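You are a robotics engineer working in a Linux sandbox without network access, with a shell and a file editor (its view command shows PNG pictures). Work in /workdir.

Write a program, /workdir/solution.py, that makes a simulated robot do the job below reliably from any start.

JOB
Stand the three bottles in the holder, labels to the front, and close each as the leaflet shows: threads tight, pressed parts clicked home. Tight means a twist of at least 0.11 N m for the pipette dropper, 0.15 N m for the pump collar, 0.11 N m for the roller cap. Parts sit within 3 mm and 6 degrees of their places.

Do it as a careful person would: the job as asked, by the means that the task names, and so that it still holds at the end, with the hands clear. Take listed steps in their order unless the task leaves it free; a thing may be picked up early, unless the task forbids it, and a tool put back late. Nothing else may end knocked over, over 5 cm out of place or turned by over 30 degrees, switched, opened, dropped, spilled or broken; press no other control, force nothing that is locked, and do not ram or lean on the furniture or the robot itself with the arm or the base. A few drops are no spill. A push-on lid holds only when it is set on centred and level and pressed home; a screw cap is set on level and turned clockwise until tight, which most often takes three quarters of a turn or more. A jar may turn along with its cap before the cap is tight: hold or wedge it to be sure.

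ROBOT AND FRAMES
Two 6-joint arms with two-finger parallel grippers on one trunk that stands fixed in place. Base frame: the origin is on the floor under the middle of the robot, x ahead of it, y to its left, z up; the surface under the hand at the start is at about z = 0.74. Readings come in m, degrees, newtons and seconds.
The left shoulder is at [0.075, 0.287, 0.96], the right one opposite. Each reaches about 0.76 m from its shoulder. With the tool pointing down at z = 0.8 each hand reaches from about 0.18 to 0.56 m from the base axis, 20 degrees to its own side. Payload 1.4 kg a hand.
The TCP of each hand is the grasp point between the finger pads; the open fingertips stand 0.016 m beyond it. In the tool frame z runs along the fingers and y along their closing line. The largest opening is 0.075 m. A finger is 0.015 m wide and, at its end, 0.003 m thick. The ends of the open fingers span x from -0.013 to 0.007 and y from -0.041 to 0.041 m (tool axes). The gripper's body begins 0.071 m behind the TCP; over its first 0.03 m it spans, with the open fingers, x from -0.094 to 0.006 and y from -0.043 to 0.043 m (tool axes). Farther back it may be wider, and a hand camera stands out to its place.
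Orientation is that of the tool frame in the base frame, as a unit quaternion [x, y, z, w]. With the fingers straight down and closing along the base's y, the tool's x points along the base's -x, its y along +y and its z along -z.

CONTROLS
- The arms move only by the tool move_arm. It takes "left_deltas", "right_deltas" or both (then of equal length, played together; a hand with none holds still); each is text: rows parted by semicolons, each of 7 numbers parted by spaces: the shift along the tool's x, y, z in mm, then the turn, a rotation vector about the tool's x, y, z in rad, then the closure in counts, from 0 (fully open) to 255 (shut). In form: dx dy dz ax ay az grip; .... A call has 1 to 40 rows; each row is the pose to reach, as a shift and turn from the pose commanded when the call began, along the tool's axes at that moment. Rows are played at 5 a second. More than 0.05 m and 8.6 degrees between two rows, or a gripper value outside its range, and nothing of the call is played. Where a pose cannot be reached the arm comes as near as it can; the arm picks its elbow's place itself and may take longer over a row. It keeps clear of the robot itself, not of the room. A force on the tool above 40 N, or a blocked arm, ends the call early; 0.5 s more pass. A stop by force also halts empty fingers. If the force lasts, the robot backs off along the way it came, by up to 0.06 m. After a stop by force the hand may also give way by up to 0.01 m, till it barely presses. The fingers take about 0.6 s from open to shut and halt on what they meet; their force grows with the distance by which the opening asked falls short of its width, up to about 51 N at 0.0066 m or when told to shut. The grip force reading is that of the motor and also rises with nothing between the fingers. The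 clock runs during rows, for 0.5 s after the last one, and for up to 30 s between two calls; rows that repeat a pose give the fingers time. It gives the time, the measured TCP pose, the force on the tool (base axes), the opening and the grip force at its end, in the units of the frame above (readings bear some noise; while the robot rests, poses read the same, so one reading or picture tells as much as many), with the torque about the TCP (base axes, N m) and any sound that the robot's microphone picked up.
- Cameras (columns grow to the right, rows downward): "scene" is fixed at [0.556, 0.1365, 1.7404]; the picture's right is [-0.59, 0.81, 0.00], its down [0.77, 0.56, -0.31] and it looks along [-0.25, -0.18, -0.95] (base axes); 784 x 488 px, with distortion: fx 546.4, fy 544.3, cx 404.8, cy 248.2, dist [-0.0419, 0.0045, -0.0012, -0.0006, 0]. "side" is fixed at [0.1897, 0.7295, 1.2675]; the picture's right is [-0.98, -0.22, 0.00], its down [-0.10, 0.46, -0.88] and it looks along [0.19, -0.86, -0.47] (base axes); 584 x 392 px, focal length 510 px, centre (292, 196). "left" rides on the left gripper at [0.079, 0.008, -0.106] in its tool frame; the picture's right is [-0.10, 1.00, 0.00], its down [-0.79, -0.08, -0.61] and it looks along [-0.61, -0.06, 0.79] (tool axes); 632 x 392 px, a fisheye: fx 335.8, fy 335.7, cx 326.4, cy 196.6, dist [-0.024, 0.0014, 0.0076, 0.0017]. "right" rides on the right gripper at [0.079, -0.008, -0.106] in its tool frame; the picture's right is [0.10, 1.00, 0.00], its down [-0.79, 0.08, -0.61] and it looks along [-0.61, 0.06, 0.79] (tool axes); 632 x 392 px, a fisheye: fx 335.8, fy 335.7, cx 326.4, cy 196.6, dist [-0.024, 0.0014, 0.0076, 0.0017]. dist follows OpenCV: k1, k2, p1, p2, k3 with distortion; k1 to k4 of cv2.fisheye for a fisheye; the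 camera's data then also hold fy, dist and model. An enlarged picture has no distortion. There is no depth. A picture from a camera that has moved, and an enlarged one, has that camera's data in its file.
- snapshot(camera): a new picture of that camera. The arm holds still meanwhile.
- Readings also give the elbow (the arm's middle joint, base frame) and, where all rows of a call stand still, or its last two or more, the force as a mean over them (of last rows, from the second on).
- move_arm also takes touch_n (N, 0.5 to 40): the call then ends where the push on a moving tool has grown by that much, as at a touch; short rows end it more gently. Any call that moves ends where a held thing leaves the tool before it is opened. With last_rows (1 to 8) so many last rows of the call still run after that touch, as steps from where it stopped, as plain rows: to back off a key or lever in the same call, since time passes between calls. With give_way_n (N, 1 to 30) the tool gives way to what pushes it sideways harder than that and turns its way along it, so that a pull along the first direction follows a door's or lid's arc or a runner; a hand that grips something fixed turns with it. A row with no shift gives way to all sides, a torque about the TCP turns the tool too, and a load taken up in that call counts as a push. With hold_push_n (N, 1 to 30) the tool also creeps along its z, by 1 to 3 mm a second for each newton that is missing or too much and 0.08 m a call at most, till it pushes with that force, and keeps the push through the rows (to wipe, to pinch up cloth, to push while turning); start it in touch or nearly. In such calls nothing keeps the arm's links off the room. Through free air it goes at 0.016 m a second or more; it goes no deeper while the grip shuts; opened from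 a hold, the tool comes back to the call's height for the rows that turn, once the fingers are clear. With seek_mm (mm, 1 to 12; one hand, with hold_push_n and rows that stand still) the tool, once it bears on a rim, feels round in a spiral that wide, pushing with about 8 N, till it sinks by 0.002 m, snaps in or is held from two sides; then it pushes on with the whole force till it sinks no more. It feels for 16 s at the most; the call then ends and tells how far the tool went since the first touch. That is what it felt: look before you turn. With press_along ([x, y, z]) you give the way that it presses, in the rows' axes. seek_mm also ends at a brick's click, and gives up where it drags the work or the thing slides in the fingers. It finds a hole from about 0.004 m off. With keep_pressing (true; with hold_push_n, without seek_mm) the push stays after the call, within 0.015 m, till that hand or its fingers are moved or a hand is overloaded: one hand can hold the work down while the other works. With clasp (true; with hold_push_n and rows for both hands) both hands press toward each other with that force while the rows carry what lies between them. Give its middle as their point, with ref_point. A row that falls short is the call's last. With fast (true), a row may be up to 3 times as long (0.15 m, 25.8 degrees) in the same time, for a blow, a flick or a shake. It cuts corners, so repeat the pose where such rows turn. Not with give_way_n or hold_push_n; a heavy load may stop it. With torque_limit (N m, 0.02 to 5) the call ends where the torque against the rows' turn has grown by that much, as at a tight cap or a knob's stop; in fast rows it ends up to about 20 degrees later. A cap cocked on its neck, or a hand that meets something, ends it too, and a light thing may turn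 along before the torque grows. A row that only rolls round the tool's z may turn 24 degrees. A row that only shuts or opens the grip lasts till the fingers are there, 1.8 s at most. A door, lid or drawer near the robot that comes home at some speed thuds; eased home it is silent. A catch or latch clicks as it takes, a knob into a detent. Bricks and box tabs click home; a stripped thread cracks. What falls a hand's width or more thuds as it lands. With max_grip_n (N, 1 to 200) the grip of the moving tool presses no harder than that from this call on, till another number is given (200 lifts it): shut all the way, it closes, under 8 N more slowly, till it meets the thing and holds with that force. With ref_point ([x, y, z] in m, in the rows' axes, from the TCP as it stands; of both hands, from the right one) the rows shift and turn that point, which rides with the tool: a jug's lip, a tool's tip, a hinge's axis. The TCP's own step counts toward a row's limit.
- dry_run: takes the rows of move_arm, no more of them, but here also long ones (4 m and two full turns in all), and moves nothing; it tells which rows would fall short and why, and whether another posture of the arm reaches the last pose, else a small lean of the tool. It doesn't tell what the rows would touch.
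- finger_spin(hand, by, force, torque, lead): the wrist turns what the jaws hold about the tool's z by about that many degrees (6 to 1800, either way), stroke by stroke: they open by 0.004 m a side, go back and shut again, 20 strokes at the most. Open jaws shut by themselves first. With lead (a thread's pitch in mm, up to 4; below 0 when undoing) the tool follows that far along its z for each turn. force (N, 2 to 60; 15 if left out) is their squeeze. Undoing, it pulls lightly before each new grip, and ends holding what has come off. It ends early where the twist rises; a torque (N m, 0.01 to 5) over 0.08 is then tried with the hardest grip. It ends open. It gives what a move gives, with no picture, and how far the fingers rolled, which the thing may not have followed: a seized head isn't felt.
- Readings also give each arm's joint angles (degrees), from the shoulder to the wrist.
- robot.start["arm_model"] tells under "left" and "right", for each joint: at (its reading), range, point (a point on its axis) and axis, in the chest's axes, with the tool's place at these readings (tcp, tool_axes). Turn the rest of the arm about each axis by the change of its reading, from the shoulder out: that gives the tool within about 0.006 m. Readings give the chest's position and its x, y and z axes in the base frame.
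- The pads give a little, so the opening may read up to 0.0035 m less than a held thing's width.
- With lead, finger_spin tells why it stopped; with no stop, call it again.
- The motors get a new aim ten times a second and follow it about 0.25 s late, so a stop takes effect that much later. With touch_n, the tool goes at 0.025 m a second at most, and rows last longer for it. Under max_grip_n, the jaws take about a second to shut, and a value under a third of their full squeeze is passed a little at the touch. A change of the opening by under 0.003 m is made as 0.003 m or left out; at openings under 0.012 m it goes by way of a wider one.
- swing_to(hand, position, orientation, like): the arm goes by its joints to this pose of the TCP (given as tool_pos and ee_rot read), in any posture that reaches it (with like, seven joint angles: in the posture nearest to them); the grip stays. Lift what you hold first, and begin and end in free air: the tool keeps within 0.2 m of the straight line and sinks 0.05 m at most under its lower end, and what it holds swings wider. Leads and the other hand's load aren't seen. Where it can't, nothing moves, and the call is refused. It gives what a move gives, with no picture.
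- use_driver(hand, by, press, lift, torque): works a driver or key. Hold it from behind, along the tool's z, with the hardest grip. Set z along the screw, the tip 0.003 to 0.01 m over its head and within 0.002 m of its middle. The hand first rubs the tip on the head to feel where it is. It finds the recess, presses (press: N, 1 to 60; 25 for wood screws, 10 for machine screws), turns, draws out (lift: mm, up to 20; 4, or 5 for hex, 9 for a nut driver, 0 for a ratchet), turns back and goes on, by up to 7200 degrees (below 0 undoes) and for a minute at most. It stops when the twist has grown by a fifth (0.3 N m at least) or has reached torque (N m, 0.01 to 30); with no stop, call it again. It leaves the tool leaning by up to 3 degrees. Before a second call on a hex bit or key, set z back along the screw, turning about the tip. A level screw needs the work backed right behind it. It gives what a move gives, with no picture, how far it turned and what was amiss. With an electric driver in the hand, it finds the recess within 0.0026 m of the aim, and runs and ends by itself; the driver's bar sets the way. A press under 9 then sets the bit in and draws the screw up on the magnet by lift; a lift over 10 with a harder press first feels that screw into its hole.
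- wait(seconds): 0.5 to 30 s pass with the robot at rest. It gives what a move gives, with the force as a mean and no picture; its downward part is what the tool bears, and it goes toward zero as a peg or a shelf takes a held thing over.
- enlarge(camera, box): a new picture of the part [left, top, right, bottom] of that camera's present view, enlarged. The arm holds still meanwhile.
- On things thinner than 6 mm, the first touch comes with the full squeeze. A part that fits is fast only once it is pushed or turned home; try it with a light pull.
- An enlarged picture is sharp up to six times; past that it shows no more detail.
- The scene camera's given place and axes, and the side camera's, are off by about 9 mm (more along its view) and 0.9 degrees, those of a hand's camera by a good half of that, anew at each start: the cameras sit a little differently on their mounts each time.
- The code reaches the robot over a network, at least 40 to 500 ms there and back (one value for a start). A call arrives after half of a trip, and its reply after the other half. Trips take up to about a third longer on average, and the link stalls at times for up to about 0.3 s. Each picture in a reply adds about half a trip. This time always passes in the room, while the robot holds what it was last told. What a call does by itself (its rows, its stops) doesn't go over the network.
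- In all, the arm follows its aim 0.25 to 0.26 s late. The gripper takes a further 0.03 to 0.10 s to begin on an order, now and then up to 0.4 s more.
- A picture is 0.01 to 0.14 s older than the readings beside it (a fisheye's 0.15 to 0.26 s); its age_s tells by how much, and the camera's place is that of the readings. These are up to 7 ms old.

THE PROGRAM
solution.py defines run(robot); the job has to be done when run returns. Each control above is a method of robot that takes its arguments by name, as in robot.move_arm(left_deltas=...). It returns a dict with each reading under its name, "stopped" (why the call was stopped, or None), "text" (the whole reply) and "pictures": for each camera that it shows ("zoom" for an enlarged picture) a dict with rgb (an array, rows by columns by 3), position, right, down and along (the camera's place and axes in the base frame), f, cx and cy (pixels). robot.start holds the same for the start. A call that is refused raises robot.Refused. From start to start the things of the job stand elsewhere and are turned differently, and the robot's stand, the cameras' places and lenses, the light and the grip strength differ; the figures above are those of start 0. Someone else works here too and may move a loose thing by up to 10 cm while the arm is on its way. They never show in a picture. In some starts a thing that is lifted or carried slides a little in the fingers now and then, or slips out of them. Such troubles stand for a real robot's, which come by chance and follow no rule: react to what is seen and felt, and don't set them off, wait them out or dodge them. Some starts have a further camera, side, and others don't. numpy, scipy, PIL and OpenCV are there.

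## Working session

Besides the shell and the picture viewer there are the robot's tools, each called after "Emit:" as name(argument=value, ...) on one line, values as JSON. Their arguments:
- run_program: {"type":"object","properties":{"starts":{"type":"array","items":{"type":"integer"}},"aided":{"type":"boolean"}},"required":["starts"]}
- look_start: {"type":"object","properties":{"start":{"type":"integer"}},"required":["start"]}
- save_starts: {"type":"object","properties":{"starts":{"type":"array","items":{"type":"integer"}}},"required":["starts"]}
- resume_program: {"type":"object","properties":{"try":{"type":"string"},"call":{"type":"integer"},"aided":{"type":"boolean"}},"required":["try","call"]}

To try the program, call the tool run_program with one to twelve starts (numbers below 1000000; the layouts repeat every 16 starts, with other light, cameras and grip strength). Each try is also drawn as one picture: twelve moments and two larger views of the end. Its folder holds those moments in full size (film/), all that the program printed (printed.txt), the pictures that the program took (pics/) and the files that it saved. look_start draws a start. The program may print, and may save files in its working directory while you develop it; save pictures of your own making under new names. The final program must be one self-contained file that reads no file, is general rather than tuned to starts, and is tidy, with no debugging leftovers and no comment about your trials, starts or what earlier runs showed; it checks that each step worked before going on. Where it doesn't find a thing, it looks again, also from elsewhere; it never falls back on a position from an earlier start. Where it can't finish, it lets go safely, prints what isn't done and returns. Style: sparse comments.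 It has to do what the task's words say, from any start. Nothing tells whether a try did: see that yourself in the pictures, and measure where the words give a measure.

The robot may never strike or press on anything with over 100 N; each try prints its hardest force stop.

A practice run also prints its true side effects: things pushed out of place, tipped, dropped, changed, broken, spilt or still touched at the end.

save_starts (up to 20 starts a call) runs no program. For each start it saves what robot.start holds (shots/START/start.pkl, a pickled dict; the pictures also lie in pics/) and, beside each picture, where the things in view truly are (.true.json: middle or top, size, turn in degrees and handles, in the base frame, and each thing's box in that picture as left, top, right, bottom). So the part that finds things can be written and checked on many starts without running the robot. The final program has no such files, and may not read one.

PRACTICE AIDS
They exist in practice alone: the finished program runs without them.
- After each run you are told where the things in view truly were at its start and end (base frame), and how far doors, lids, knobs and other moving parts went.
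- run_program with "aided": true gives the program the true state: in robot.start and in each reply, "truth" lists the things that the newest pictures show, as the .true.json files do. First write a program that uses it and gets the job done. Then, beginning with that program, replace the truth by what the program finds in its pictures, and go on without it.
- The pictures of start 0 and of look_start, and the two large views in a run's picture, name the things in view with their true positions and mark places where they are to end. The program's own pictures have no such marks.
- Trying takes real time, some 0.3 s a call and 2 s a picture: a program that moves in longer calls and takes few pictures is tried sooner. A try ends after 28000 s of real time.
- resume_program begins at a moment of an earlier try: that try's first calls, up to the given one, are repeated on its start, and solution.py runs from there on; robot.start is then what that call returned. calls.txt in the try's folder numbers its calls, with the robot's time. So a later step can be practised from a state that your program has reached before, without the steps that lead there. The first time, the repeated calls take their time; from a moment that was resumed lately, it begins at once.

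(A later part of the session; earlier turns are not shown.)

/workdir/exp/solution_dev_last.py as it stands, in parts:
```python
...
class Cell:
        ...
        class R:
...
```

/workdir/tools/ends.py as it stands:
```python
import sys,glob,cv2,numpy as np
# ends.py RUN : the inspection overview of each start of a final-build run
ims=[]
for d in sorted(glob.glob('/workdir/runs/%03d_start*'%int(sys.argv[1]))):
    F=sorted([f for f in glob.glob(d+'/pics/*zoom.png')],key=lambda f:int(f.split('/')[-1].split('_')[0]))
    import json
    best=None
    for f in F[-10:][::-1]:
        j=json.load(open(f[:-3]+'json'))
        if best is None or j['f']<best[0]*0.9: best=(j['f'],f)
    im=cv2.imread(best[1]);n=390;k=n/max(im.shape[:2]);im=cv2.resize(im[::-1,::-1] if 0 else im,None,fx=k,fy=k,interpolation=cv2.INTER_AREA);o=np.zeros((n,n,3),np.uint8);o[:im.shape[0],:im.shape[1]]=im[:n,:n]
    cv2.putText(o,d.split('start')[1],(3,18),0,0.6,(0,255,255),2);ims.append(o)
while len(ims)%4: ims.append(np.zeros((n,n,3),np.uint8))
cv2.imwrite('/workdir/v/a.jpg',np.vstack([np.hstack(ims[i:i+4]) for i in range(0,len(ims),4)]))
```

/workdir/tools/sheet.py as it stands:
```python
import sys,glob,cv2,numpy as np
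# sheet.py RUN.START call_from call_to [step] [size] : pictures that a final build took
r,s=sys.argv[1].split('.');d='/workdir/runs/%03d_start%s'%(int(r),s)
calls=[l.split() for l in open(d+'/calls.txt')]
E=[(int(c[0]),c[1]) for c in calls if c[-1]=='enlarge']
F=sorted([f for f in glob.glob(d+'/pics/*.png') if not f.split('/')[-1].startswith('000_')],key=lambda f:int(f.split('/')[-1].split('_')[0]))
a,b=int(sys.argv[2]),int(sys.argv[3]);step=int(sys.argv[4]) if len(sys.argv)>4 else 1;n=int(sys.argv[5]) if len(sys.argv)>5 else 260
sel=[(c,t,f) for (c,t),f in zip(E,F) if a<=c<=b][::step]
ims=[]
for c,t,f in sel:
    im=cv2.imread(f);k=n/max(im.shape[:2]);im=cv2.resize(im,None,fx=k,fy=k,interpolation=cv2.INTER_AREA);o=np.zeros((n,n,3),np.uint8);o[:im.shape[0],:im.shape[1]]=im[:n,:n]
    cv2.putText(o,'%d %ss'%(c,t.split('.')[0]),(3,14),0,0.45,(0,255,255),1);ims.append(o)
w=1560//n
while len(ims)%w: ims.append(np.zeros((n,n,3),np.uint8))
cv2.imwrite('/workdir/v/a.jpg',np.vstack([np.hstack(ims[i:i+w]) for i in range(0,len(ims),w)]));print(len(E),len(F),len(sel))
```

View /workdir/v/a.jpg

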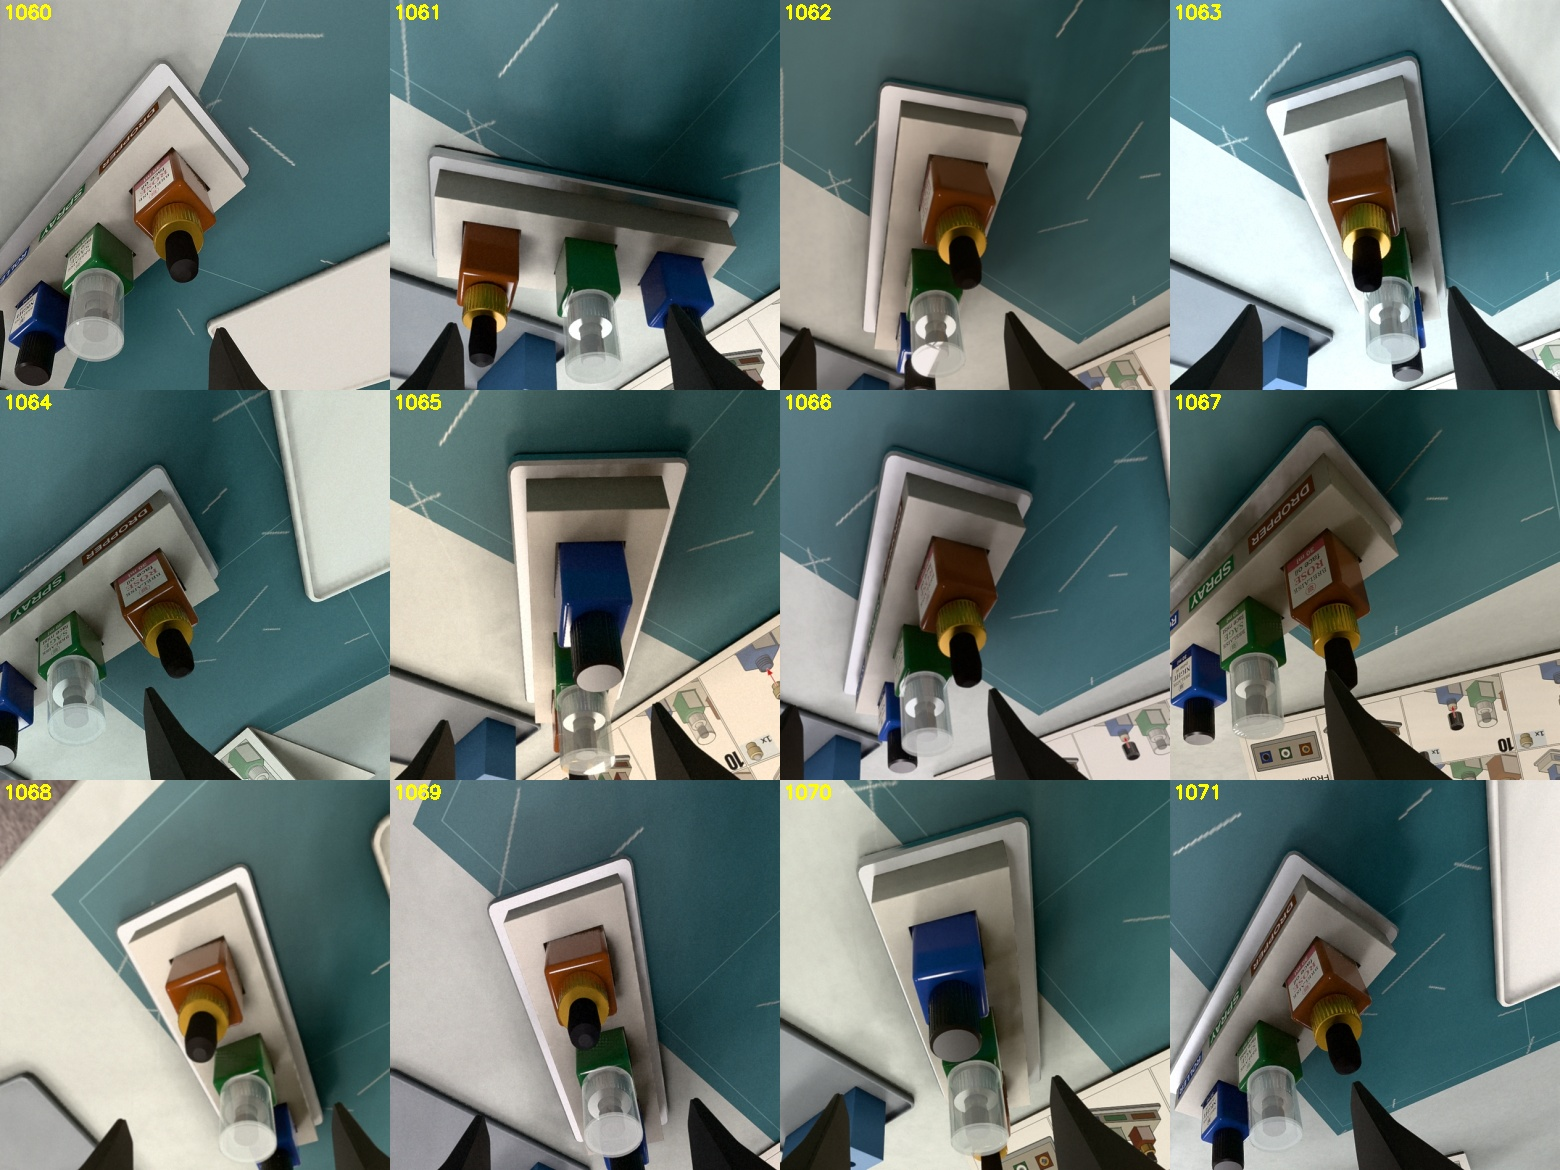

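Emit:
run_program(starts=[52000,52001,52002,52003,731008,731009,731010,731011,240012,240013,240014,240015])

```text
start 52000: the program ran to its end; ended at 846 s after 452 calls; force stops 0; side effects: none; picture: runs/071_start52000/film.png
truly, at the start (base frame, m): capping holder middle [0.39, -0.1, 0.758], turned -134.0 degrees; dropper show bottle middle [0.471, 0.17, 0.781], turned -86.0 degrees; spray show bottle middle [0.395, 0.249, 0.781], turned -86.0 degrees; roller show bottle middle [0.47, 0.254, 0.781], turned -86.0 degrees; spray pump middle [0.442, -0.356, 0.789], turned -90.0 degrees; neck wiper middle [0.375, -0.271, 0.75], turned -91.0 degrees; pipette dropper middle [0.362, -0.264, 0.756], turned -162.0 degrees; pump collar middle [0.375, -0.37, 0.751], turned -90.0 degrees; spray button middle [0.302, -0.32, 0.751], turned -90.0 degrees; spray cover middle [0.328, 0.244, 0.767], turned -86.0 degrees; roller ball middle [0.375, -0.32, 0.755], turned -90.0 degrees; roller cap middle [0.356, 0.162, 0.759], turned -86.0 degrees; closure tray middle [0.37, -0.32, 0.774], turned -90.0 degrees; show bottle tray middle [0.403, 0.207, 0.745], turned -86.0 degrees; show bottle leaflet middle [0.673, -0.16, 0.873], turned -98.0 degrees
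truly, at the end (base frame, m): capping holder middle [0.39, -0.1, 0.758], turned -134.0 degrees; dropper show bottle middle [0.437, -0.056, 0.791], turned -136.0 degrees; spray show bottle middle [0.393, -0.102, 0.791], turned -134.0 degrees; roller show bottle middle [0.349, -0.149, 0.791], turned -136.0 degrees; spray pump middle [0.393, -0.102, 0.809], turned -28.0 degrees; neck wiper middle [0.437, -0.056, 0.827], turned -67.0 degrees; pipette dropper middle [0.437, -0.056, 0.815], turned 101.0 degrees; pump collar middle [0.393, -0.102, 0.827], turned -69.0 degrees; spray button middle [0.393, -0.102, 0.85], turned -16.0 degrees; spray cover middle [0.393, -0.102, 0.84], turned -94.0 degrees; roller ball middle [0.349, -0.149, 0.831], turned -57.0 degrees; roller cap middle [0.349, -0.149, 0.832], turned -125.0 degrees

start 52001: the program ran to its end; ended at 934 s after 474 calls; force stops 0; side effects: none; picture: runs/071_start52001/film.png
truly, at the start (base frame, m): capping holder middle [0.476, -0.091, 0.758], turned 113.0 degrees; dropper show bottle middle [0.489, 0.099, 0.781], turned -116.0 degrees; spray show bottle middle [0.463, 0.206, 0.781], turned -116.0 degrees; roller show bottle middle [0.53, 0.173, 0.781], turned -116.0 degrees; spray pump middle [0.492, -0.356, 0.789], turned -90.0 degrees; neck wiper middle [0.425, -0.27, 0.75], turned -90.0 degrees; pipette dropper middle [0.39, -0.47, 0.752], turned 108.0 degrees; pump collar middle [0.425, -0.37, 0.751], turned -90.0 degrees; spray button middle [0.352, -0.32, 0.751], turned -90.0 degrees; spray cover middle [0.403, 0.235, 0.767], turned -116.0 degrees; roller ball middle [0.425, -0.32, 0.755], turned -90.0 degrees; roller cap middle [0.386, 0.15, 0.759], turned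 -116.0 degrees; closure tray middle [0.42, -0.32, 0.774], turned -90.0 degrees; face cloth middle [0.596, 0.416, 0.758], its own corners [[0.694, 0.504, 0.756], [0.505, 0.505, 0.747], [0.496, 0.353, 0.747], [0.694, 0.326, 0.751]], 39% lying open; face cloth tray middle [0.595, 0.415, 0.76], turned -90.0 degrees; show bottle tray middle [0.449, 0.166, 0.745], turned -116.0 degrees
truly, at the end (base frame, m): capping holder middle [0.476, -0.091, 0.758], turned 113.0 degrees; dropper show bottle middle [0.497, -0.151, 0.791], turned 110.0 degrees; spray show bottle middle [0.472, -0.092, 0.791], turned 113.0 degrees; roller show bottle middle [0.448, -0.033, 0.791], turned 110.0 degrees; spray pump middle [0.472, -0.092, 0.809], turned -55.0 degrees; neck wiper middle [0.497, -0.151, 0.827], turned -79.0 degrees; pipette dropper middle [0.497, -0.151, 0.815], turned 20.0 degrees; pump collar middle [0.472, -0.092, 0.827], turned -84.0 degrees; spray button middle [0.472, -0.092, 0.85], turned -56.0 degrees; spray cover middle [0.472, -0.092, 0.84], turned -155.0 degrees; roller ball middle [0.448, -0.033, 0.831], turned -50.0 degrees; roller cap middle [0.448, -0.033, 0.832], turned -135.0 degrees

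start 52002: the program ran to its end; ended at 855 s after 460 calls; force stops 0; side effects: none; picture: runs/071_start52002/film.png
truly, at the start (base frame, m): capping holder middle [0.391, -0.19, 0.758], turned -172.0 degrees; dropper show bottle middle [0.533, 0.057, 0.781], turned -86.0 degrees; spray show bottle middle [0.457, 0.136, 0.781], turned -86.0 degrees; roller show bottle middle [0.532, 0.141, 0.781], turned -86.0 degrees; spray pump middle [0.483, -0.41, 0.789], turned -92.0 degrees; neck wiper middle [0.419, -0.322, 0.75], turned -92.0 degrees; pipette dropper middle [0.32, -0.43, 0.757], turned 35.0 degrees; pump collar middle [0.416, -0.422, 0.751], turned -92.0 degrees; spray button middle [0.344, -0.37, 0.751], turned -92.0 degrees; spray cover middle [0.391, 0.131, 0.767], turned -86.0 degrees; roller ball middle [0.417, -0.372, 0.755], turned -92.0 degrees; roller cap middle [0.418, 0.049, 0.759], turned -86.0 degrees; closure tray middle [0.412, -0.372, 0.774], turned -92.0 degrees; face cloth middle [0.596, 0.366, 0.758], its own corners [[0.694, 0.454, 0.756], [0.505, 0.455, 0.747], [0.496, 0.303, 0.747], [0.694, 0.276, 0.751]], 39% lying open; face cloth tray middle [0.595, 0.365, 0.76], turned -90.0 degrees; show bottle tray middle [0.465, 0.094, 0.745], turned -86.0 degrees
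truly, at the end (base frame, m): capping holder middle [0.391, -0.19, 0.758], turned -172.0 degrees; dropper show bottle middle [0.455, -0.186, 0.791], turned -175.0 degrees; spray show bottle middle [0.391, -0.194, 0.791], turned -172.0 degrees; roller show bottle middle [0.328, -0.203, 0.791], turned -175.0 degrees; spray pump middle [0.391, -0.195, 0.809], turned -72.0 degrees; neck wiper middle [0.455, -0.186, 0.827], turned -75.0 degrees; pipette dropper middle [0.455, -0.186, 0.815], turned 108.0 degrees; pump collar middle [0.391, -0.194, 0.827], turned -83.0 degrees; spray button middle [0.391, -0.195, 0.85], turned -53.0 degrees; spray cover middle [0.391, -0.194, 0.84], turned -120.0 degrees; roller ball middle [0.328, -0.203, 0.831], turned -66.0 degrees; roller cap middle [0.328, -0.203, 0.832], turned -112.0 degrees

start 52003: the program ran to its end; ended at 1002 s after 488 calls; force stops 0; side effects: none; picture: runs/071_start52003/film.png
truly, at the start (base frame, m): capping holder middle [0.493, -0.075, 0.758], turned -154.0 degrees; dropper show bottle middle [0.609, 0.079, 0.781], turned -88.0 degrees; spray show bottle middle [0.536, 0.16, 0.781], turned -88.0 degrees; roller show bottle middle [0.611, 0.163, 0.781], turned -88.0 degrees; spray pump middle [0.605, -0.407, 0.789], turned -88.0 degrees; neck wiper middle [0.535, -0.323, 0.75], turned -88.0 degrees; pipette dropper middle [0.605, -0.28, 0.754], turned 151.0 degrees; pump collar middle [0.538, -0.423, 0.751], turned -88.0 degrees; spray button middle [0.464, -0.375, 0.751], turned -88.0 degrees; spray cover middle [0.469, 0.158, 0.767], turned -88.0 degrees; roller ball middle [0.537, -0.373, 0.755], turned -88.0 degrees; roller cap middle [0.494, 0.075, 0.759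], turned -88.0 degrees; show bottle tray middle [0.543, 0.119, 0.745], turned -88.0 degrees; closure tray middle [0.532, -0.373, 0.774], turned -88.0 degrees
truly, at the end (base frame, m): capping holder middle [0.493, -0.075, 0.758], turned -154.0 degrees; dropper show bottle middle [0.553, -0.05, 0.791], turned -156.0 degrees; spray show bottle middle [0.495, -0.079, 0.791], turned -154.0 degrees; roller show bottle middle [0.438, -0.107, 0.791], turned -156.0 degrees; spray pump middle [0.495, -0.079, 0.809], turned -34.0 degrees; neck wiper middle [0.553, -0.05, 0.827], turned -66.0 degrees; pipette dropper middle [0.553, -0.05, 0.815], turned -73.0 degrees; pump collar middle [0.495, -0.079, 0.827], turned -50.0 degrees; spray button middle [0.495, -0.079, 0.85], turned -52.0 degrees; spray cover middle [0.495, -0.079, 0.84], turned -116.0 degrees; roller ball middle [0.438, -0.107, 0.831], turned -76.0 degrees; roller cap middle [0.438, -0.107, 0.832], turned -107.0 degrees

start 731008: the program ran to its end; ended at 1273 s after 591 calls; force stops 0; side effects: none; picture: runs/071_start731008/film.png
truly, at the start (base frame, m): capping holder middle [0.39, -0.1, 0.758], turned -134.0 degrees; dropper show bottle middle [0.471, 0.17, 0.781], turned -86.0 degrees; spray show bottle middle [0.395, 0.249, 0.781], turned -86.0 degrees; roller show bottle middle [0.47, 0.254, 0.781], turned -86.0 degrees; spray pump middle [0.442, -0.356, 0.789], turned -90.0 degrees; neck wiper middle [0.375, -0.271, 0.75], turned -91.0 degrees; pipette dropper middle [0.362, -0.264, 0.756], turned -162.0 degrees; pump collar middle [0.375, -0.37, 0.751], turned -90.0 degrees; spray button middle [0.302, -0.32, 0.751], turned -90.0 degrees; spray cover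 middle [0.328, 0.244, 0.767], turned -86.0 degrees; roller ball middle [0.375, -0.32, 0.755], turned -90.0 degrees; roller cap middle [0.356, 0.162, 0.759], turned -86.0 degrees; show bottle tray middle [0.403, 0.207, 0.745], turned -86.0 degrees; closure tray middle [0.37, -0.32, 0.774], turned -90.0 degrees; show bottle leaflet middle [0.673, -0.16, 0.873], turned -98.0 degrees; face cloth middle [0.546, 0.416, 0.758], its own corners [[0.644, 0.504, 0.756], [0.455, 0.505, 0.747], [0.446, 0.353, 0.747], [0.644, 0.326, 0.751]], 39% lying open
truly, at the end (base frame, m): capping holder middle [0.39, -0.1, 0.758], turned -134.0 degrees; dropper show bottle middle [0.437, -0.056, 0.791], turned -136.0 degrees; spray show bottle middle [0.393, -0.102, 0.791], turned -134.0 degrees; roller show bottle middle [0.349, -0.149, 0.791], turned -136.0 degrees; spray pump middle [0.393, -0.102, 0.809], turned -44.0 degrees; neck wiper middle [0.437, -0.056, 0.827], turned -46.0 degrees; pipette dropper middle [0.437, -0.056, 0.815], turned 131.0 degrees; pump collar middle [0.393, -0.102, 0.827], turned -61.0 degrees; spray button middle [0.393, -0.102, 0.85], turned -2.0 degrees; spray cover middle [0.393, -0.102, 0.84], turned -106.0 degrees; roller ball middle [0.349, -0.149, 0.831], turned -64.0 degrees; roller cap middle [0.349, -0.149, 0.832], turned -120.0 degrees

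start 731009: the program ran to its end; ended at 1111 s after 497 calls; force stops 0; side effects: none; picture: runs/071_start731009/film.png
truly, at the start (base frame, m): capping holder middle [0.476, -0.091, 0.758], turned 113.0 degrees; dropper show bottle middle [0.489, 0.099, 0.781], turned -116.0 degrees; spray show bottle middle [0.463, 0.206, 0.781], turned -116.0 degrees; roller show bottle middle [0.53, 0.173, 0.781], turned -116.0 degrees; spray pump middle [0.492, -0.356, 0.789], turned -90.0 degrees; neck wiper middle [0.425, -0.27, 0.75], turned -90.0 degrees; pipette dropper middle [0.39, -0.47, 0.752], turned 108.0 degrees; pump collar middle [0.425, -0.37, 0.751], turned -90.0 degrees; spray button middle [0.352, -0.32, 0.751], turned -90.0 degrees; spray cover middle [0.403, 0.235, 0.767], turned -116.0 degrees; roller ball middle [0.425, -0.32, 0.755], turned -90.0 degrees; roller cap middle [0.386, 0.15, 0.759], turned -116.0 degrees; closure tray middle [0.42, -0.32, 0.774], turned -90.0 degrees; face cloth middle [0.596, 0.416, 0.758], its own corners [[0.694, 0.504, 0.756], [0.505, 0.505, 0.747], [0.496, 0.353, 0.747], [0.694, 0.326, 0.751]], 39% lying open; face cloth tray middle [0.595, 0.415, 0.76], turned -90.0 degrees; show bottle tray middle [0.449, 0.166, 0.745], turned -116.0 degrees
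truly, at the end (base frame, m): capping holder middle [0.476, -0.091, 0.758], turned 113.0 degrees; dropper show bottle middle [0.497, -0.151, 0.791], turned 110.0 degrees; spray show bottle middle [0.472, -0.092, 0.791], turned 113.0 degrees; roller show bottle middle [0.448, -0.033, 0.791], turned 111.0 degrees; spray pump middle [0.472, -0.092, 0.809], turned -81.0 degrees; neck wiper middle [0.497, -0.151, 0.827], turned -80.0 degrees; pipette dropper middle [0.497, -0.151, 0.815], turned 23.0 degrees; pump collar middle [0.472, -0.092, 0.827], turned -86.0 degrees; spray button middle [0.472, -0.092, 0.85], turned -55.0 degrees; spray cover middle [0.472, -0.092, 0.84], turned -155.0 degrees; roller ball middle [0.448, -0.033, 0.831], turned -50.0 degrees; roller cap middle [0.448, -0.033, 0.832], turned -173.0 degrees

start 731010: the program ran to its end; ended at 994 s after 504 calls; force stops 0; side effects: none; picture: runs/071_start731010/film.png
truly, at the start (base frame, m): capping holder middle [0.391, -0.19, 0.758], turned -172.0 degrees; dropper show bottle middle [0.533, 0.057, 0.781], turned -86.0 degrees; spray show bottle middle [0.457, 0.136, 0.781], turned -86.0 degrees; roller show bottle middle [0.532, 0.141, 0.781], turned -86.0 degrees; spray pump middle [0.483, -0.41, 0.789], turned -92.0 degrees; neck wiper middle [0.419, -0.322, 0.75], turned -92.0 degrees; pipette dropper middle [0.32, -0.43, 0.757], turned 35.0 degrees; pump collar middle [0.416, -0.422, 0.751], turned -92.0 degrees; spray button middle [0.344, -0.37, 0.751], turned -92.0 degrees; spray cover middle [0.391, 0.131, 0.767], turned -86.0 degrees; roller ball middle [0.417, -0.372, 0.755], turned -92.0 degrees; roller cap middle [0.418, 0.049, 0.759], turned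 -86.0 degrees; closure tray middle [0.412, -0.372, 0.774], turned -92.0 degrees; face cloth middle [0.596, 0.366, 0.758], its own corners [[0.694, 0.454, 0.756], [0.505, 0.455, 0.747], [0.496, 0.303, 0.747], [0.694, 0.276, 0.751]], 39% lying open; face cloth tray middle [0.595, 0.365, 0.76], turned -90.0 degrees; show bottle tray middle [0.465, 0.094, 0.745], turned -86.0 degrees
truly, at the end (base frame, m): capping holder middle [0.391, -0.19, 0.758], turned -172.0 degrees; dropper show bottle middle [0.455, -0.186, 0.791], turned -175.0 degrees; spray show bottle middle [0.391, -0.195, 0.791], turned -172.0 degrees; roller show bottle middle [0.328, -0.203, 0.791], turned -175.0 degrees; spray pump middle [0.392, -0.195, 0.809], turned -74.0 degrees; neck wiper middle [0.455, -0.186, 0.827], turned -74.0 degrees; pipette dropper middle [0.455, -0.186, 0.815], turned -168.0 degrees; pump collar middle [0.391, -0.195, 0.827], turned -90.0 degrees; spray button middle [0.392, -0.195, 0.85], turned -53.0 degrees; spray cover middle [0.391, -0.195, 0.84], turned -120.0 degrees; roller ball middle [0.328, -0.203, 0.831], turned -55.0 degrees; roller cap middle [0.328, -0.203, 0.832], turned -111.0 degrees

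start 731011: the program ran to its end; ended at 982 s after 507 calls; force stops 0; side effects: none; picture: runs/071_start731011/film.png
truly, at the start (base frame, m): capping holder middle [0.493, -0.075, 0.758], turned -154.0 degrees; dropper show bottle middle [0.609, 0.079, 0.781], turned -88.0 degrees; spray show bottle middle [0.536, 0.16, 0.781], turned -88.0 degrees; roller show bottle middle [0.611, 0.163, 0.781], turned -88.0 degrees; spray pump middle [0.605, -0.407, 0.789], turned -88.0 degrees; neck wiper middle [0.535, -0.323, 0.75], turned -88.0 degrees; pipette dropper middle [0.605, -0.28, 0.754], turned 151.0 degrees; pump collar middle [0.538, -0.423, 0.751], turned -88.0 degrees; spray button middle [0.464, -0.375, 0.751], turned -88.0 degrees; spray cover middle [0.469, 0.158, 0.767], turned -88.0 degrees; roller ball middle [0.537, -0.373, 0.755], turned -88.0 degrees; roller cap middle [0.494, 0.075, 0.759], turned -88.0 degrees; closure tray middle [0.532, -0.373, 0.774], turned -88.0 degrees
truly, at the end (base frame, m): capping holder middle [0.493, -0.075, 0.758], turned -154.0 degrees; dropper show bottle middle [0.553, -0.05, 0.791], turned -156.0 degrees; spray show bottle middle [0.495, -0.078, 0.791], turned -154.0 degrees; roller show bottle middle [0.438, -0.107, 0.791], turned -156.0 degrees; spray pump middle [0.495, -0.078, 0.809], turned -66.0 degrees; neck wiper middle [0.553, -0.05, 0.827], turned -65.0 degrees; pipette dropper middle [0.553, -0.05, 0.815], turned -86.0 degrees; pump collar middle [0.495, -0.078, 0.827], turned -60.0 degrees; spray button middle [0.495, -0.078, 0.85], turned -41.0 degrees; spray cover middle [0.495, -0.078, 0.84], turned -115.0 degrees; roller ball middle [0.438, -0.107, 0.831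], turned -55.0 degrees; roller cap middle [0.438, -0.107, 0.832], turned -105.0 degrees

start 240012: the program ran to its end; ended at 1243 s after 629 calls; force stops 0; side effects: none; picture: runs/071_start240012/film.png
truly, at the start (base frame, m): capping holder middle [0.499, 0.06, 0.758], turned -11.0 degrees; dropper show bottle middle [0.604, 0.236, 0.781], turned -88.0 degrees; spray show bottle middle [0.53, 0.317, 0.781], turned -88.0 degrees; roller show bottle middle [0.605, 0.32, 0.781], turned -88.0 degrees; spray pump middle [0.582, -0.255, 0.789], turned -100.0 degrees; neck wiper middle [0.531, -0.158, 0.75], turned -100.0 degrees; pipette dropper middle [0.524, -0.269, 0.761], turned 15.0 degrees; pump collar middle [0.513, -0.257, 0.751], turned -100.0 degrees; spray button middle [0.45, -0.195, 0.751], turned -100.0 degrees; spray cover middle [0.463, 0.314, 0.767], turned -88.0 degrees; roller ball middle [0.522, -0.208, 0.755], turned -100.0 degrees; roller cap middle [0.489, 0.231, 0.759], turned -88.0 degrees; closure tray middle [0.517, -0.207, 0.774], turned -100.0 degrees; show bottle tray middle [0.537, 0.275, 0.745], turned -88.0 degrees
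truly, at the end (base frame, m): capping holder middle [0.499, 0.06, 0.758], turned -11.0 degrees; dropper show bottle middle [0.437, 0.076, 0.791], turned -14.0 degrees; spray show bottle middle [0.499, 0.063, 0.791], turned -11.0 degrees; roller show bottle middle [0.562, 0.051, 0.791], turned -14.0 degrees; spray pump middle [0.498, 0.064, 0.809], turned -42.0 degrees; neck wiper middle [0.437, 0.076, 0.827], turned -56.0 degrees; pipette dropper middle [0.437, 0.076, 0.815], turned 179.0 degrees; pump collar middle [0.499, 0.063, 0.827], turned -58.0 degrees; spray button middle [0.498, 0.064, 0.85], turned -72.0 degrees; spray cover middle [0.499, 0.063, 0.84], turned -112.0 degrees; roller ball middle [0.562, 0.051, 0.831], turned -106.0 degrees; roller cap middle [0.562, 0.051, 0.832], turned -112.0 degrees

start 240013: the program ran to its end; ended at 1050 s after 577 calls; force stops 0; side effects: none; picture: runs/071_start240013/film.png
truly, at the start (base frame, m): capping holder middle [0.417, -0.061, 0.758], turned -34.0 degrees; dropper show bottle middle [0.506, 0.154, 0.781], turned -90.0 degrees; spray show bottle middle [0.437, 0.238, 0.781], turned -90.0 degrees; roller show bottle middle [0.512, 0.238, 0.781], turned -90.0 degrees; spray pump middle [0.494, -0.302, 0.789], turned -86.0 degrees; neck wiper middle [0.421, -0.221, 0.75], turned -86.0 degrees; pipette dropper middle [0.345, -0.335, 0.756], turned -32.0 degrees; pump collar middle [0.428, -0.321, 0.751], turned -86.0 degrees; spray button middle [0.352, -0.276, 0.751], turned -86.0 degrees; spray cover middle [0.37, 0.239, 0.767], turned -90.0 degrees; roller ball middle [0.424, -0.271, 0.755], turned -86.0 degrees; roller cap middle [0.391, 0.154, 0.759], turned -90.0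 degrees; closure tray middle [0.419, -0.272, 0.774], turned -86.0 degrees; show bottle tray middle [0.441, 0.196, 0.745], turned -90.0 degrees
truly, at the end (base frame, m): capping holder middle [0.417, -0.061, 0.758], turned -34.0 degrees; dropper show bottle middle [0.366, -0.022, 0.791], turned -36.0 degrees; spray show bottle middle [0.419, -0.058, 0.791], turned -34.0 degrees; roller show bottle middle [0.473, -0.094, 0.791], turned -36.0 degrees; spray pump middle [0.419, -0.058, 0.809], turned -62.0 degrees; neck wiper middle [0.366, -0.022, 0.827], turned -55.0 degrees; pipette dropper middle [0.366, -0.022, 0.815], turned 30.0 degrees; pump collar middle [0.419, -0.058, 0.827], turned -48.0 degrees; spray button middle [0.419, -0.058, 0.85], turned -50.0 degrees; spray cover middle [0.419, -0.058, 0.84], turned -123.0 degrees; roller ball middle [0.473, -0.094, 0.831], turned -73.0 degrees; roller cap middle [0.473, -0.094, 0.832], turned -137.0 degrees

start 240014: the program ran to its end; ended at 1069 s after 576 calls; force stops 0; side effects: none; picture: runs/071_start240014/film.png
truly, at the start (base frame, m): capping holder middle [0.522, -0.071, 0.758], turned 150.0 degrees; dropper show bottle middle [0.582, 0.172, 0.781], turned -78.0 degrees; spray show bottle middle [0.496, 0.239, 0.781], turned -78.0 degrees; roller show bottle middle [0.569, 0.255, 0.781], turned -78.0 degrees; spray pump middle [0.542, -0.306, 0.789], turned -90.0 degrees; neck wiper middle [0.475, -0.22, 0.75], turned -90.0 degrees; pipette dropper middle [0.484, -0.446, 0.753], turned 116.0 degrees; pump collar middle [0.475, -0.32, 0.751], turned -90.0 degrees; spray button middle [0.402, -0.27, 0.751], turned -90.0 degrees; spray cover middle [0.43,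 0.224, 0.767], turned -78.0 degrees; roller ball middle [0.475, -0.27, 0.755], turned -90.0 degrees; roller cap middle [0.47, 0.147, 0.759], turned -78.0 degrees; closure tray middle [0.47, -0.27, 0.774], turned -90.0 degrees; show bottle tray middle [0.509, 0.199, 0.745], turned -78.0 degrees; face cloth middle [0.646, 0.466, 0.758], its own corners [[0.744, 0.554, 0.756], [0.555, 0.555, 0.747], [0.546, 0.403, 0.747], [0.744, 0.376, 0.751]], 39% lying open; face cloth tray middle [0.645, 0.465, 0.76], turned -90.0 degrees
truly, at the end (base frame, m): capping holder middle [0.522, -0.071, 0.758], turned 150.0 degrees; dropper show bottle middle [0.576, -0.106, 0.791], turned 148.0 degrees; spray show bottle middle [0.52, -0.075, 0.791], turned 150.0 degrees; roller show bottle middle [0.465, -0.043, 0.791], turned 148.0 degrees; spray pump middle [0.52, -0.075, 0.809], turned -51.0 degrees; neck wiper middle [0.576, -0.106, 0.827], turned -84.0 degrees; pipette dropper middle [0.576, -0.106, 0.815], turned 173.0 degrees; pump collar middle [0.52, -0.075, 0.827], turned -53.0 degrees; spray button middle [0.52, -0.075, 0.85], turned -52.0 degrees; spray cover middle [0.52, -0.075, 0.84], turned -106.0 degrees; roller ball middle [0.465, -0.043, 0.831], turned -53.0 degrees; roller cap middle [0.465, -0.043, 0.832], turned -98.0 degrees

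start 240015: the program ran to its end; ended at 1492 s after 765 calls; force stops 0; side effects: none; picture: runs/071_start240015/film.png
truly, at the start (base frame, m): capping holder middle [0.513, 0.033, 0.758], turned -66.0 degrees; dropper show bottle middle [0.577, 0.238, 0.781], turned -96.0 degrees; spray show bottle middle [0.515, 0.328, 0.781], turned -96.0 degrees; roller show bottle middle [0.59, 0.321, 0.781], turned -96.0 degrees; spray pump middle [0.538, -0.257, 0.789], turned -90.0 degrees; neck wiper middle [0.476, -0.166, 0.751], turned -71.0 degrees; pipette dropper middle [0.481, -0.142, 0.761], turned 31.0 degrees; pump collar middle [0.471, -0.271, 0.751], turned -90.0 degrees; spray button middle [0.398, -0.22, 0.751], turned -90.0 degrees; spray cover middle [0.448, 0.335, 0.767], turned -96.0 degrees; roller ball middle [0.471, -0.221, 0.755], turned -90.0 degrees; roller cap middle [0.462, 0.249, 0.759], turned -96.0 degrees; show bottle tray middle [0.516, 0.286, 0.745], turned -96.0 degrees; closure tray middle [0.466, -0.221, 0.774], turned -90.0 degrees
truly, at the end (base frame, m): capping holder middle [0.513, 0.033, 0.758], turned -66.0 degrees; dropper show bottle middle [0.491, 0.093, 0.791], turned -69.0 degrees; spray show bottle middle [0.516, 0.034, 0.791], turned -66.0 degrees; roller show bottle middle [0.542, -0.024, 0.791], turned -69.0 degrees; spray pump middle [0.516, 0.035, 0.809], turned -22.0 degrees; neck wiper middle [0.491, 0.093, 0.827], turned -152.0 degrees; pipette dropper middle [0.491, 0.093, 0.815], turned 150.0 degrees; pump collar middle [0.516, 0.034, 0.827], turned -65.0 degrees; spray button middle [0.516, 0.035, 0.85], turned -69.0 degrees; spray cover middle [0.516, 0.034, 0.84], turned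 -125.0 degrees; roller ball middle [0.542, -0.024, 0.831], turned -63.0 degrees; roller cap middle [0.542, -0.024, 0.832], turned -126.0 degrees
```

```bash
cd /workdir && cmp solution.py exp/final_070.py && cmp solution.py runs/071_start240015/solution.py && echo same; for d in runs/071_start*; do echo "$d: $(wc -c < $d/printed.txt) $(head -c 200 $d/printed.txt)"; done; python3 tools/ends.py 71
```

```text
same
runs/071_start240012: 0 
runs/071_start240013: 0 
runs/071_start240014: 0 
runs/071_start240015: 0 
runs/071_start52000: 0 
runs/071_start52001: 0 
runs/071_start52002: 0 
runs/071_start52003: 0 
runs/071_start731008: 0 
runs/071_start731009: 0 
runs/071_start731010: 0 
runs/071_start731011: 0 
```

View /workdir/v/a.jpg

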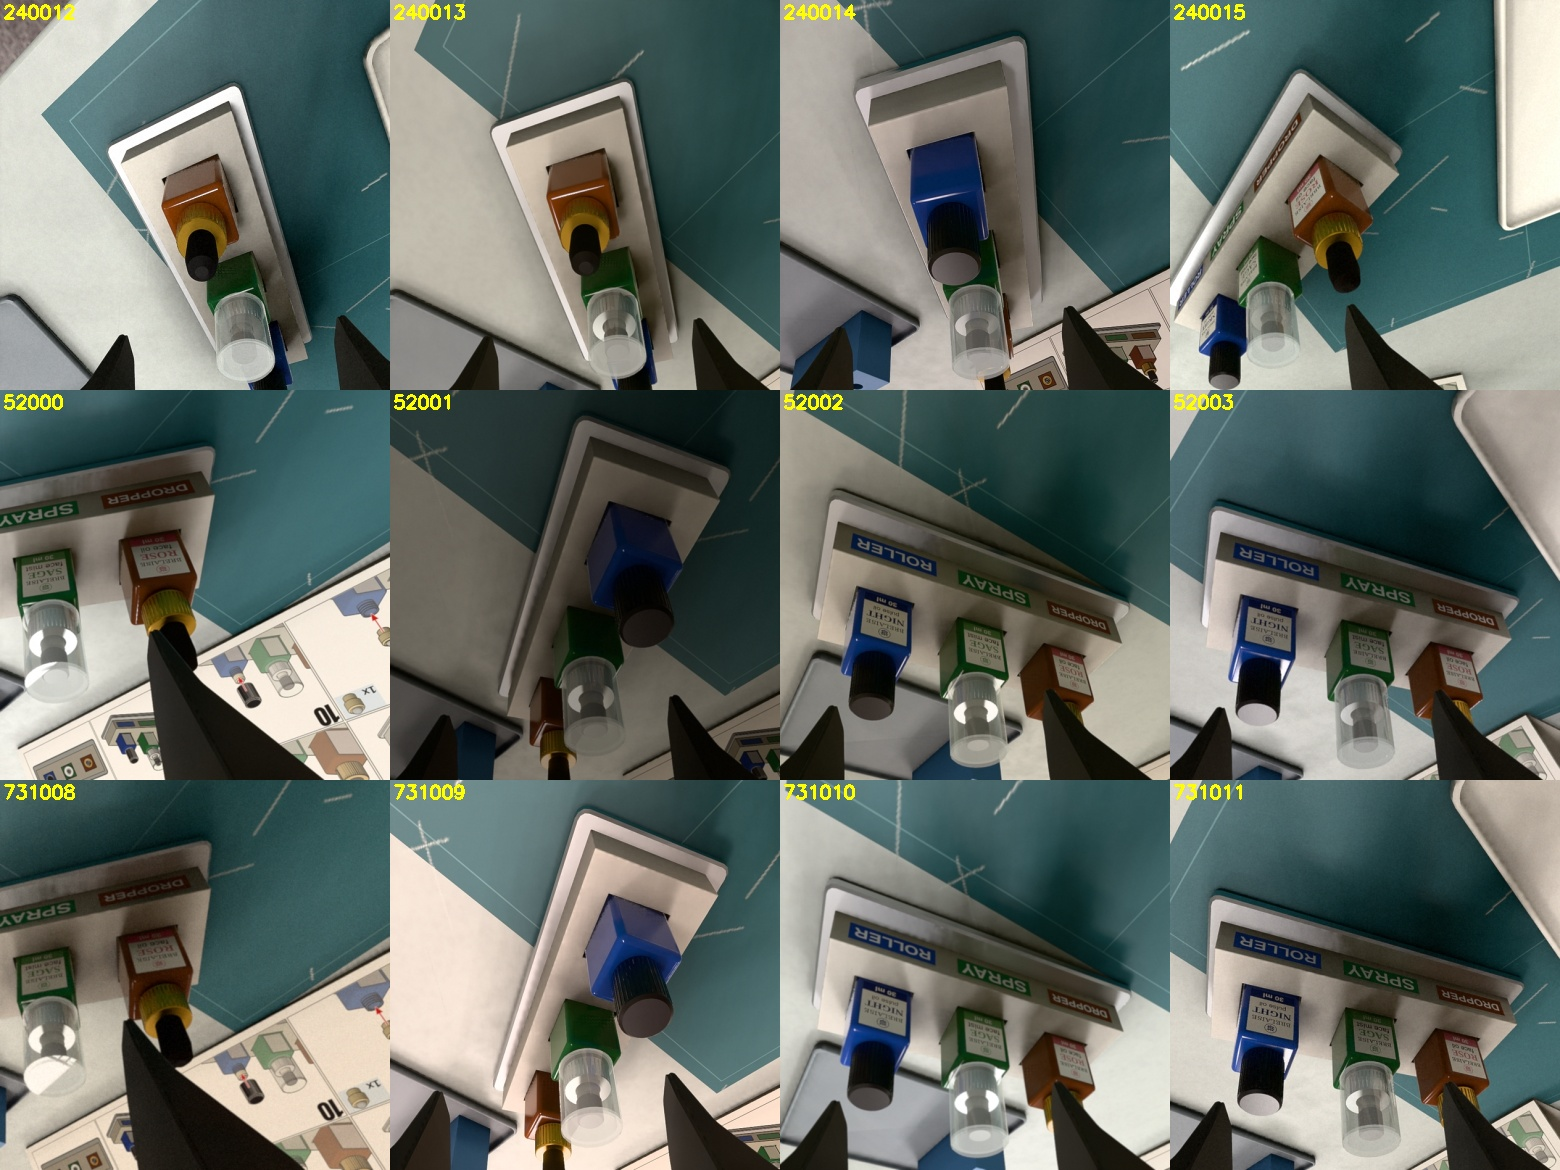

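```bash
cd /workdir && cat > /tmp/m.py <<'EOF'
import numpy as np
# start: holder x,y,yaw; dropper bottle; spray bottle; roller bottle  (true end values as reported)
D={1060:(544,-163,-22,486,-135,-25,545,-159,-22,605,-183,-25),1061:(441,-154,21,380,-173,19,439,-150,21,499,-127,19),
1062:(426,-129,-63,401,-70,-65,429,-127,-63,459,-183,-63),1063:(461,-114,-36,411,-74,-38,463,-111,-36,516,-148,-38),
1064:(392,3,-97,403,66,-99,395,3,-97,388,-61,-99),1065:(469,-193,124,501,-249,121,465,-195,124,430,-142,121),
1066:(478,-116,-64,454,-57,-67,481,-114,-64,510,-172,-66),1067:(586,-122,-85,584,-58,-87,589,-122,-85,596,-186,-87),
1068:(499,60,-11,437,76,-14,499,63,-11,562,51,-13),1069:(417,-61,-34,366,-22,-36,419,-58,-34,473,-94,-36),
1070:(522,-71,150,576,-106,148,520,-74,150,465,-43,148),1071:(513,33,-66,491,93,-69,516,34,-66,542,-24,-68),
52000:(390,-100,-134,437,-56,-136,393,-102,-134,349,-149,-136),52001:(476,-91,113,497,-151,110,472,-92,113,448,-33,110),
52002:(391,-190,-172,455,-186,-175,391,-194,-172,328,-203,-175),52003:(493,-75,-154,553,-50,-156,495,-79,-154,438,-107,-156),
731008:(390,-100,-134,437,-56,-136,393,-102,-134,349,-149,-136),731009:(476,-91,113,497,-151,110,472,-92,113,448,-33,111),
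731010:(391,-190,-172,455,-186,-175,391,-195,-172,328,-203,-175),731011:(493,-75,-154,553,-50,-156,495,-78,-154,438,-107,-156),
240012:(499,60,-11,437,76,-14,499,63,-11,562,51,-14),240013:(417,-61,-34,366,-22,-36,419,-58,-34,473,-94,-36),
240014:(522,-71,150,576,-106,148,520,-75,150,465,-43,148),240015:(513,33,-66,491,93,-69,516,34,-66,542,-24,-69)}
L=[]
for s,v in D.items():
    a=np.radians(v[2]);R=np.array([[np.cos(a),np.sin(a)],[-np.sin(a),np.cos(a)]])
    L.append([np.r_[R@(np.array(v[3+3*i:5+3*i])-v[:2]),v[5+3*i]-v[2]] for i in range(3)])
L=np.array(L);print('mean in holder frame',L.mean(0).round(1).tolist());print('min',L.min(0).round(1).tolist());print('max',L.max(0).round(1).tolist())
for y in (2,3,4):
    print('pocket row y=%d: worst'%y,np.hypot(L[...,0]-[-65,0,65],L[...,1]-y).max().round(1))
print('worst turn',abs(L[...,2]).max())
EOF
python3 /tmp/m.py; ls v | head -60; grep -n "BOTTLES =" -A3 src/e_things.py; grep -n "class Seat" -A50 src/e_things.py | head -80
```

```text
mean in holder frame [[-64.0, 3.9, -2.5], [-0.1, 3.7, 0.0], [64.0, 4.0, -2.2]]
min [[-64.9, 3.0, -3.0], [-0.6, 2.9, 0.0], [63.1, 3.1, -3.0]]
max [[-63.4, 4.9, -2.0], [0.7, 5.0, 0.0], [64.9, 4.9, 0.0]]
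pocket row y=2: worst 3.5
pocket row y=3: worst 2.7
pocket row y=4: worst 2.1
worst turn 3.0
a.jpg
a.png
a1.jpg
a2.jpg
b.jpg
c.jpg
covermodel.pkl
covers.pkl
coverset.pkl
l.png
missfix.pkl
sc0.jpg
sc1.jpg
sc2.jpg
sc3.jpg
t.png
52:BOTTLES = {"brown bottle": -POCKET_PITCH, "green bottle": 0.0, "blue bottle": POCKET_PITCH}
53-LABELLED = {name: Union(SHAPES[name], Box([-13.33, -17.3, 30.66], [13.33, -17.3, 58.7])) for name in BOTTLES}
54-
55-
155:class Seat:
156-    """Where a part goes on its base. The heights count from the seated part: at which it rests unfastened, first
157-    meets the base, is surely caught by it and is clear of it. Lip is the height on the part of the edge that
158-    meets, and play is how far off it may come down."""
159-
160-    def __init__(self, base, place, rest, entry, caught, clear, lip, play, keyed=False):
161-        self.base, self.local, self.keyed = base, pose(place), keyed
162-        self.rest, self.entry, self.caught, self.clear, self.lip, self.play = rest, entry, caught, clear, lip, play
163-
164-    def pose(self, rise=0.0, turn=0.0):
165-        return self.base.pose() @ self.local @ pose([0, 0, rise], rot_z(turn))
166-
167-    def mouth(self):
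168-        return apply(self.pose(self.entry), [0, 0, self.lip])
169-
170-    def offset(self, part):
171-        """Where the part's lip is, seen from where it is to be."""
172-        return apply(inv(self.pose()) @ part.pose(), [0, 0, self.lip]) - [0, 0, self.lip]
173-
174-    def has(self, part):
175-        turn, off = rotvec(inv(self.pose()) @ part.pose()), self.offset(part)
176-        upright = self.pose()[:3, 2] @ part.pose()[:3, 2] > np.cos(15 * DEG)
177-        return (part.parent is self.base and upright and norm(off[:2]) < 6 and off[2] < self.caught
178-                and not (self.keyed and abs(turn[2]) > 20 * DEG))
179-
180-    def assume_height(self, part, height, sigma):
181-        T, H, _ = part.belief.relative(self.base, part)
182-        H = T[2:3, :3] @ adjoint(pose([0, 0, -self.lip]))[:3] @ H
183-        part.belief.assume(H, [height - self.offset(part)[2]], [sigma])
184-
185-
186-# The closures in the leaflet's order: the bottle, the seated part's height on it, then the seat's other measures.
187-CLOSURES = {
188-    "wiper": ("brown bottle", 66.4, 0.6, 7.8, 5.8, 7.8, 0, 0.55),
189-    "dropper": ("brown bottle", 11.7, 5.2, 67.7, 63.7, 67.7, 0, 1.0),
190-    "pump": ("green bottle", 74.8, 0.0, 58, 54, 58, -58, 1.2),
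191-    "collar": ("green bottle", 66.2, 4.8, 10.3, 8.9, 29.3, 6, 0.55),
192-    "button": ("green bottle", 89.6, 0.4, 5.6, 2.3, 5.6, 0, 0.55),
193-    "cover": ("green bottle", 62.9, 0.4, 16.9, 14.1, 40.4, 0, 0.6),
194-    "ball": ("blue bottle", 66.7, 0.3, 7.5, 4.5, 7.5, 0, 0.55),
195-    "cap": ("blue bottle", 63.3, 5.3, 19.4, 14.4, 24.9, 0, 0.6),
196-}
197-# Lying on their sides, these look alike either way round.
198-TWO_WAY = ("collar", "button", "cover", "cap")
199-# Its edges are faint, and those that show through it may be taken for its outline.
200-CLEAR = "cover"
201-PRESSED = ("wiper", "button", "cover", "ball")
202-# The twist that the wrist has to read, in N m: what the job asks, and a margin for the joint's friction.
203-SCREWED = {"dropper": 0.11 + 0.07, "collar": 0.15 + 0.07, "cap": 0.11 + 0.07}
204-WRIST_FRICTION = 0.12
205-
```

```bash
cd /workdir && python3 tools/sheet.py 71.731008 60 591 2 156; grep -c . runs/071_start731008/calls.txt; awk '{print $NF}' runs/071_start731008/calls.txt | sort | uniq -c; for d in runs/070_start* runs/071_start*; do echo -n "${d##*start}:$(grep -c wait $d/calls.txt) "; done; grep -n '"wait"' src/*.py
```

```text
210 210 90
591
    210 enlarge
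    376 move_arm
      4 swing_to
      1 wait
1060:2 1061:0 1062:0 1063:0 1064:1 1065:1 1066:1 1067:2 1068:3 1069:0 1070:3 1071:10 240012:2 240013:1 240014:3 240015:4 52000:0 52001:0 52002:0 52003:0 731008:1 731009:1 731010:1 731011:4 src/f_arm.py:180:            self.cell.call("wait", seconds=0.5)
src/k_job.py:61:    cell.call("wait", seconds=0.5)
```

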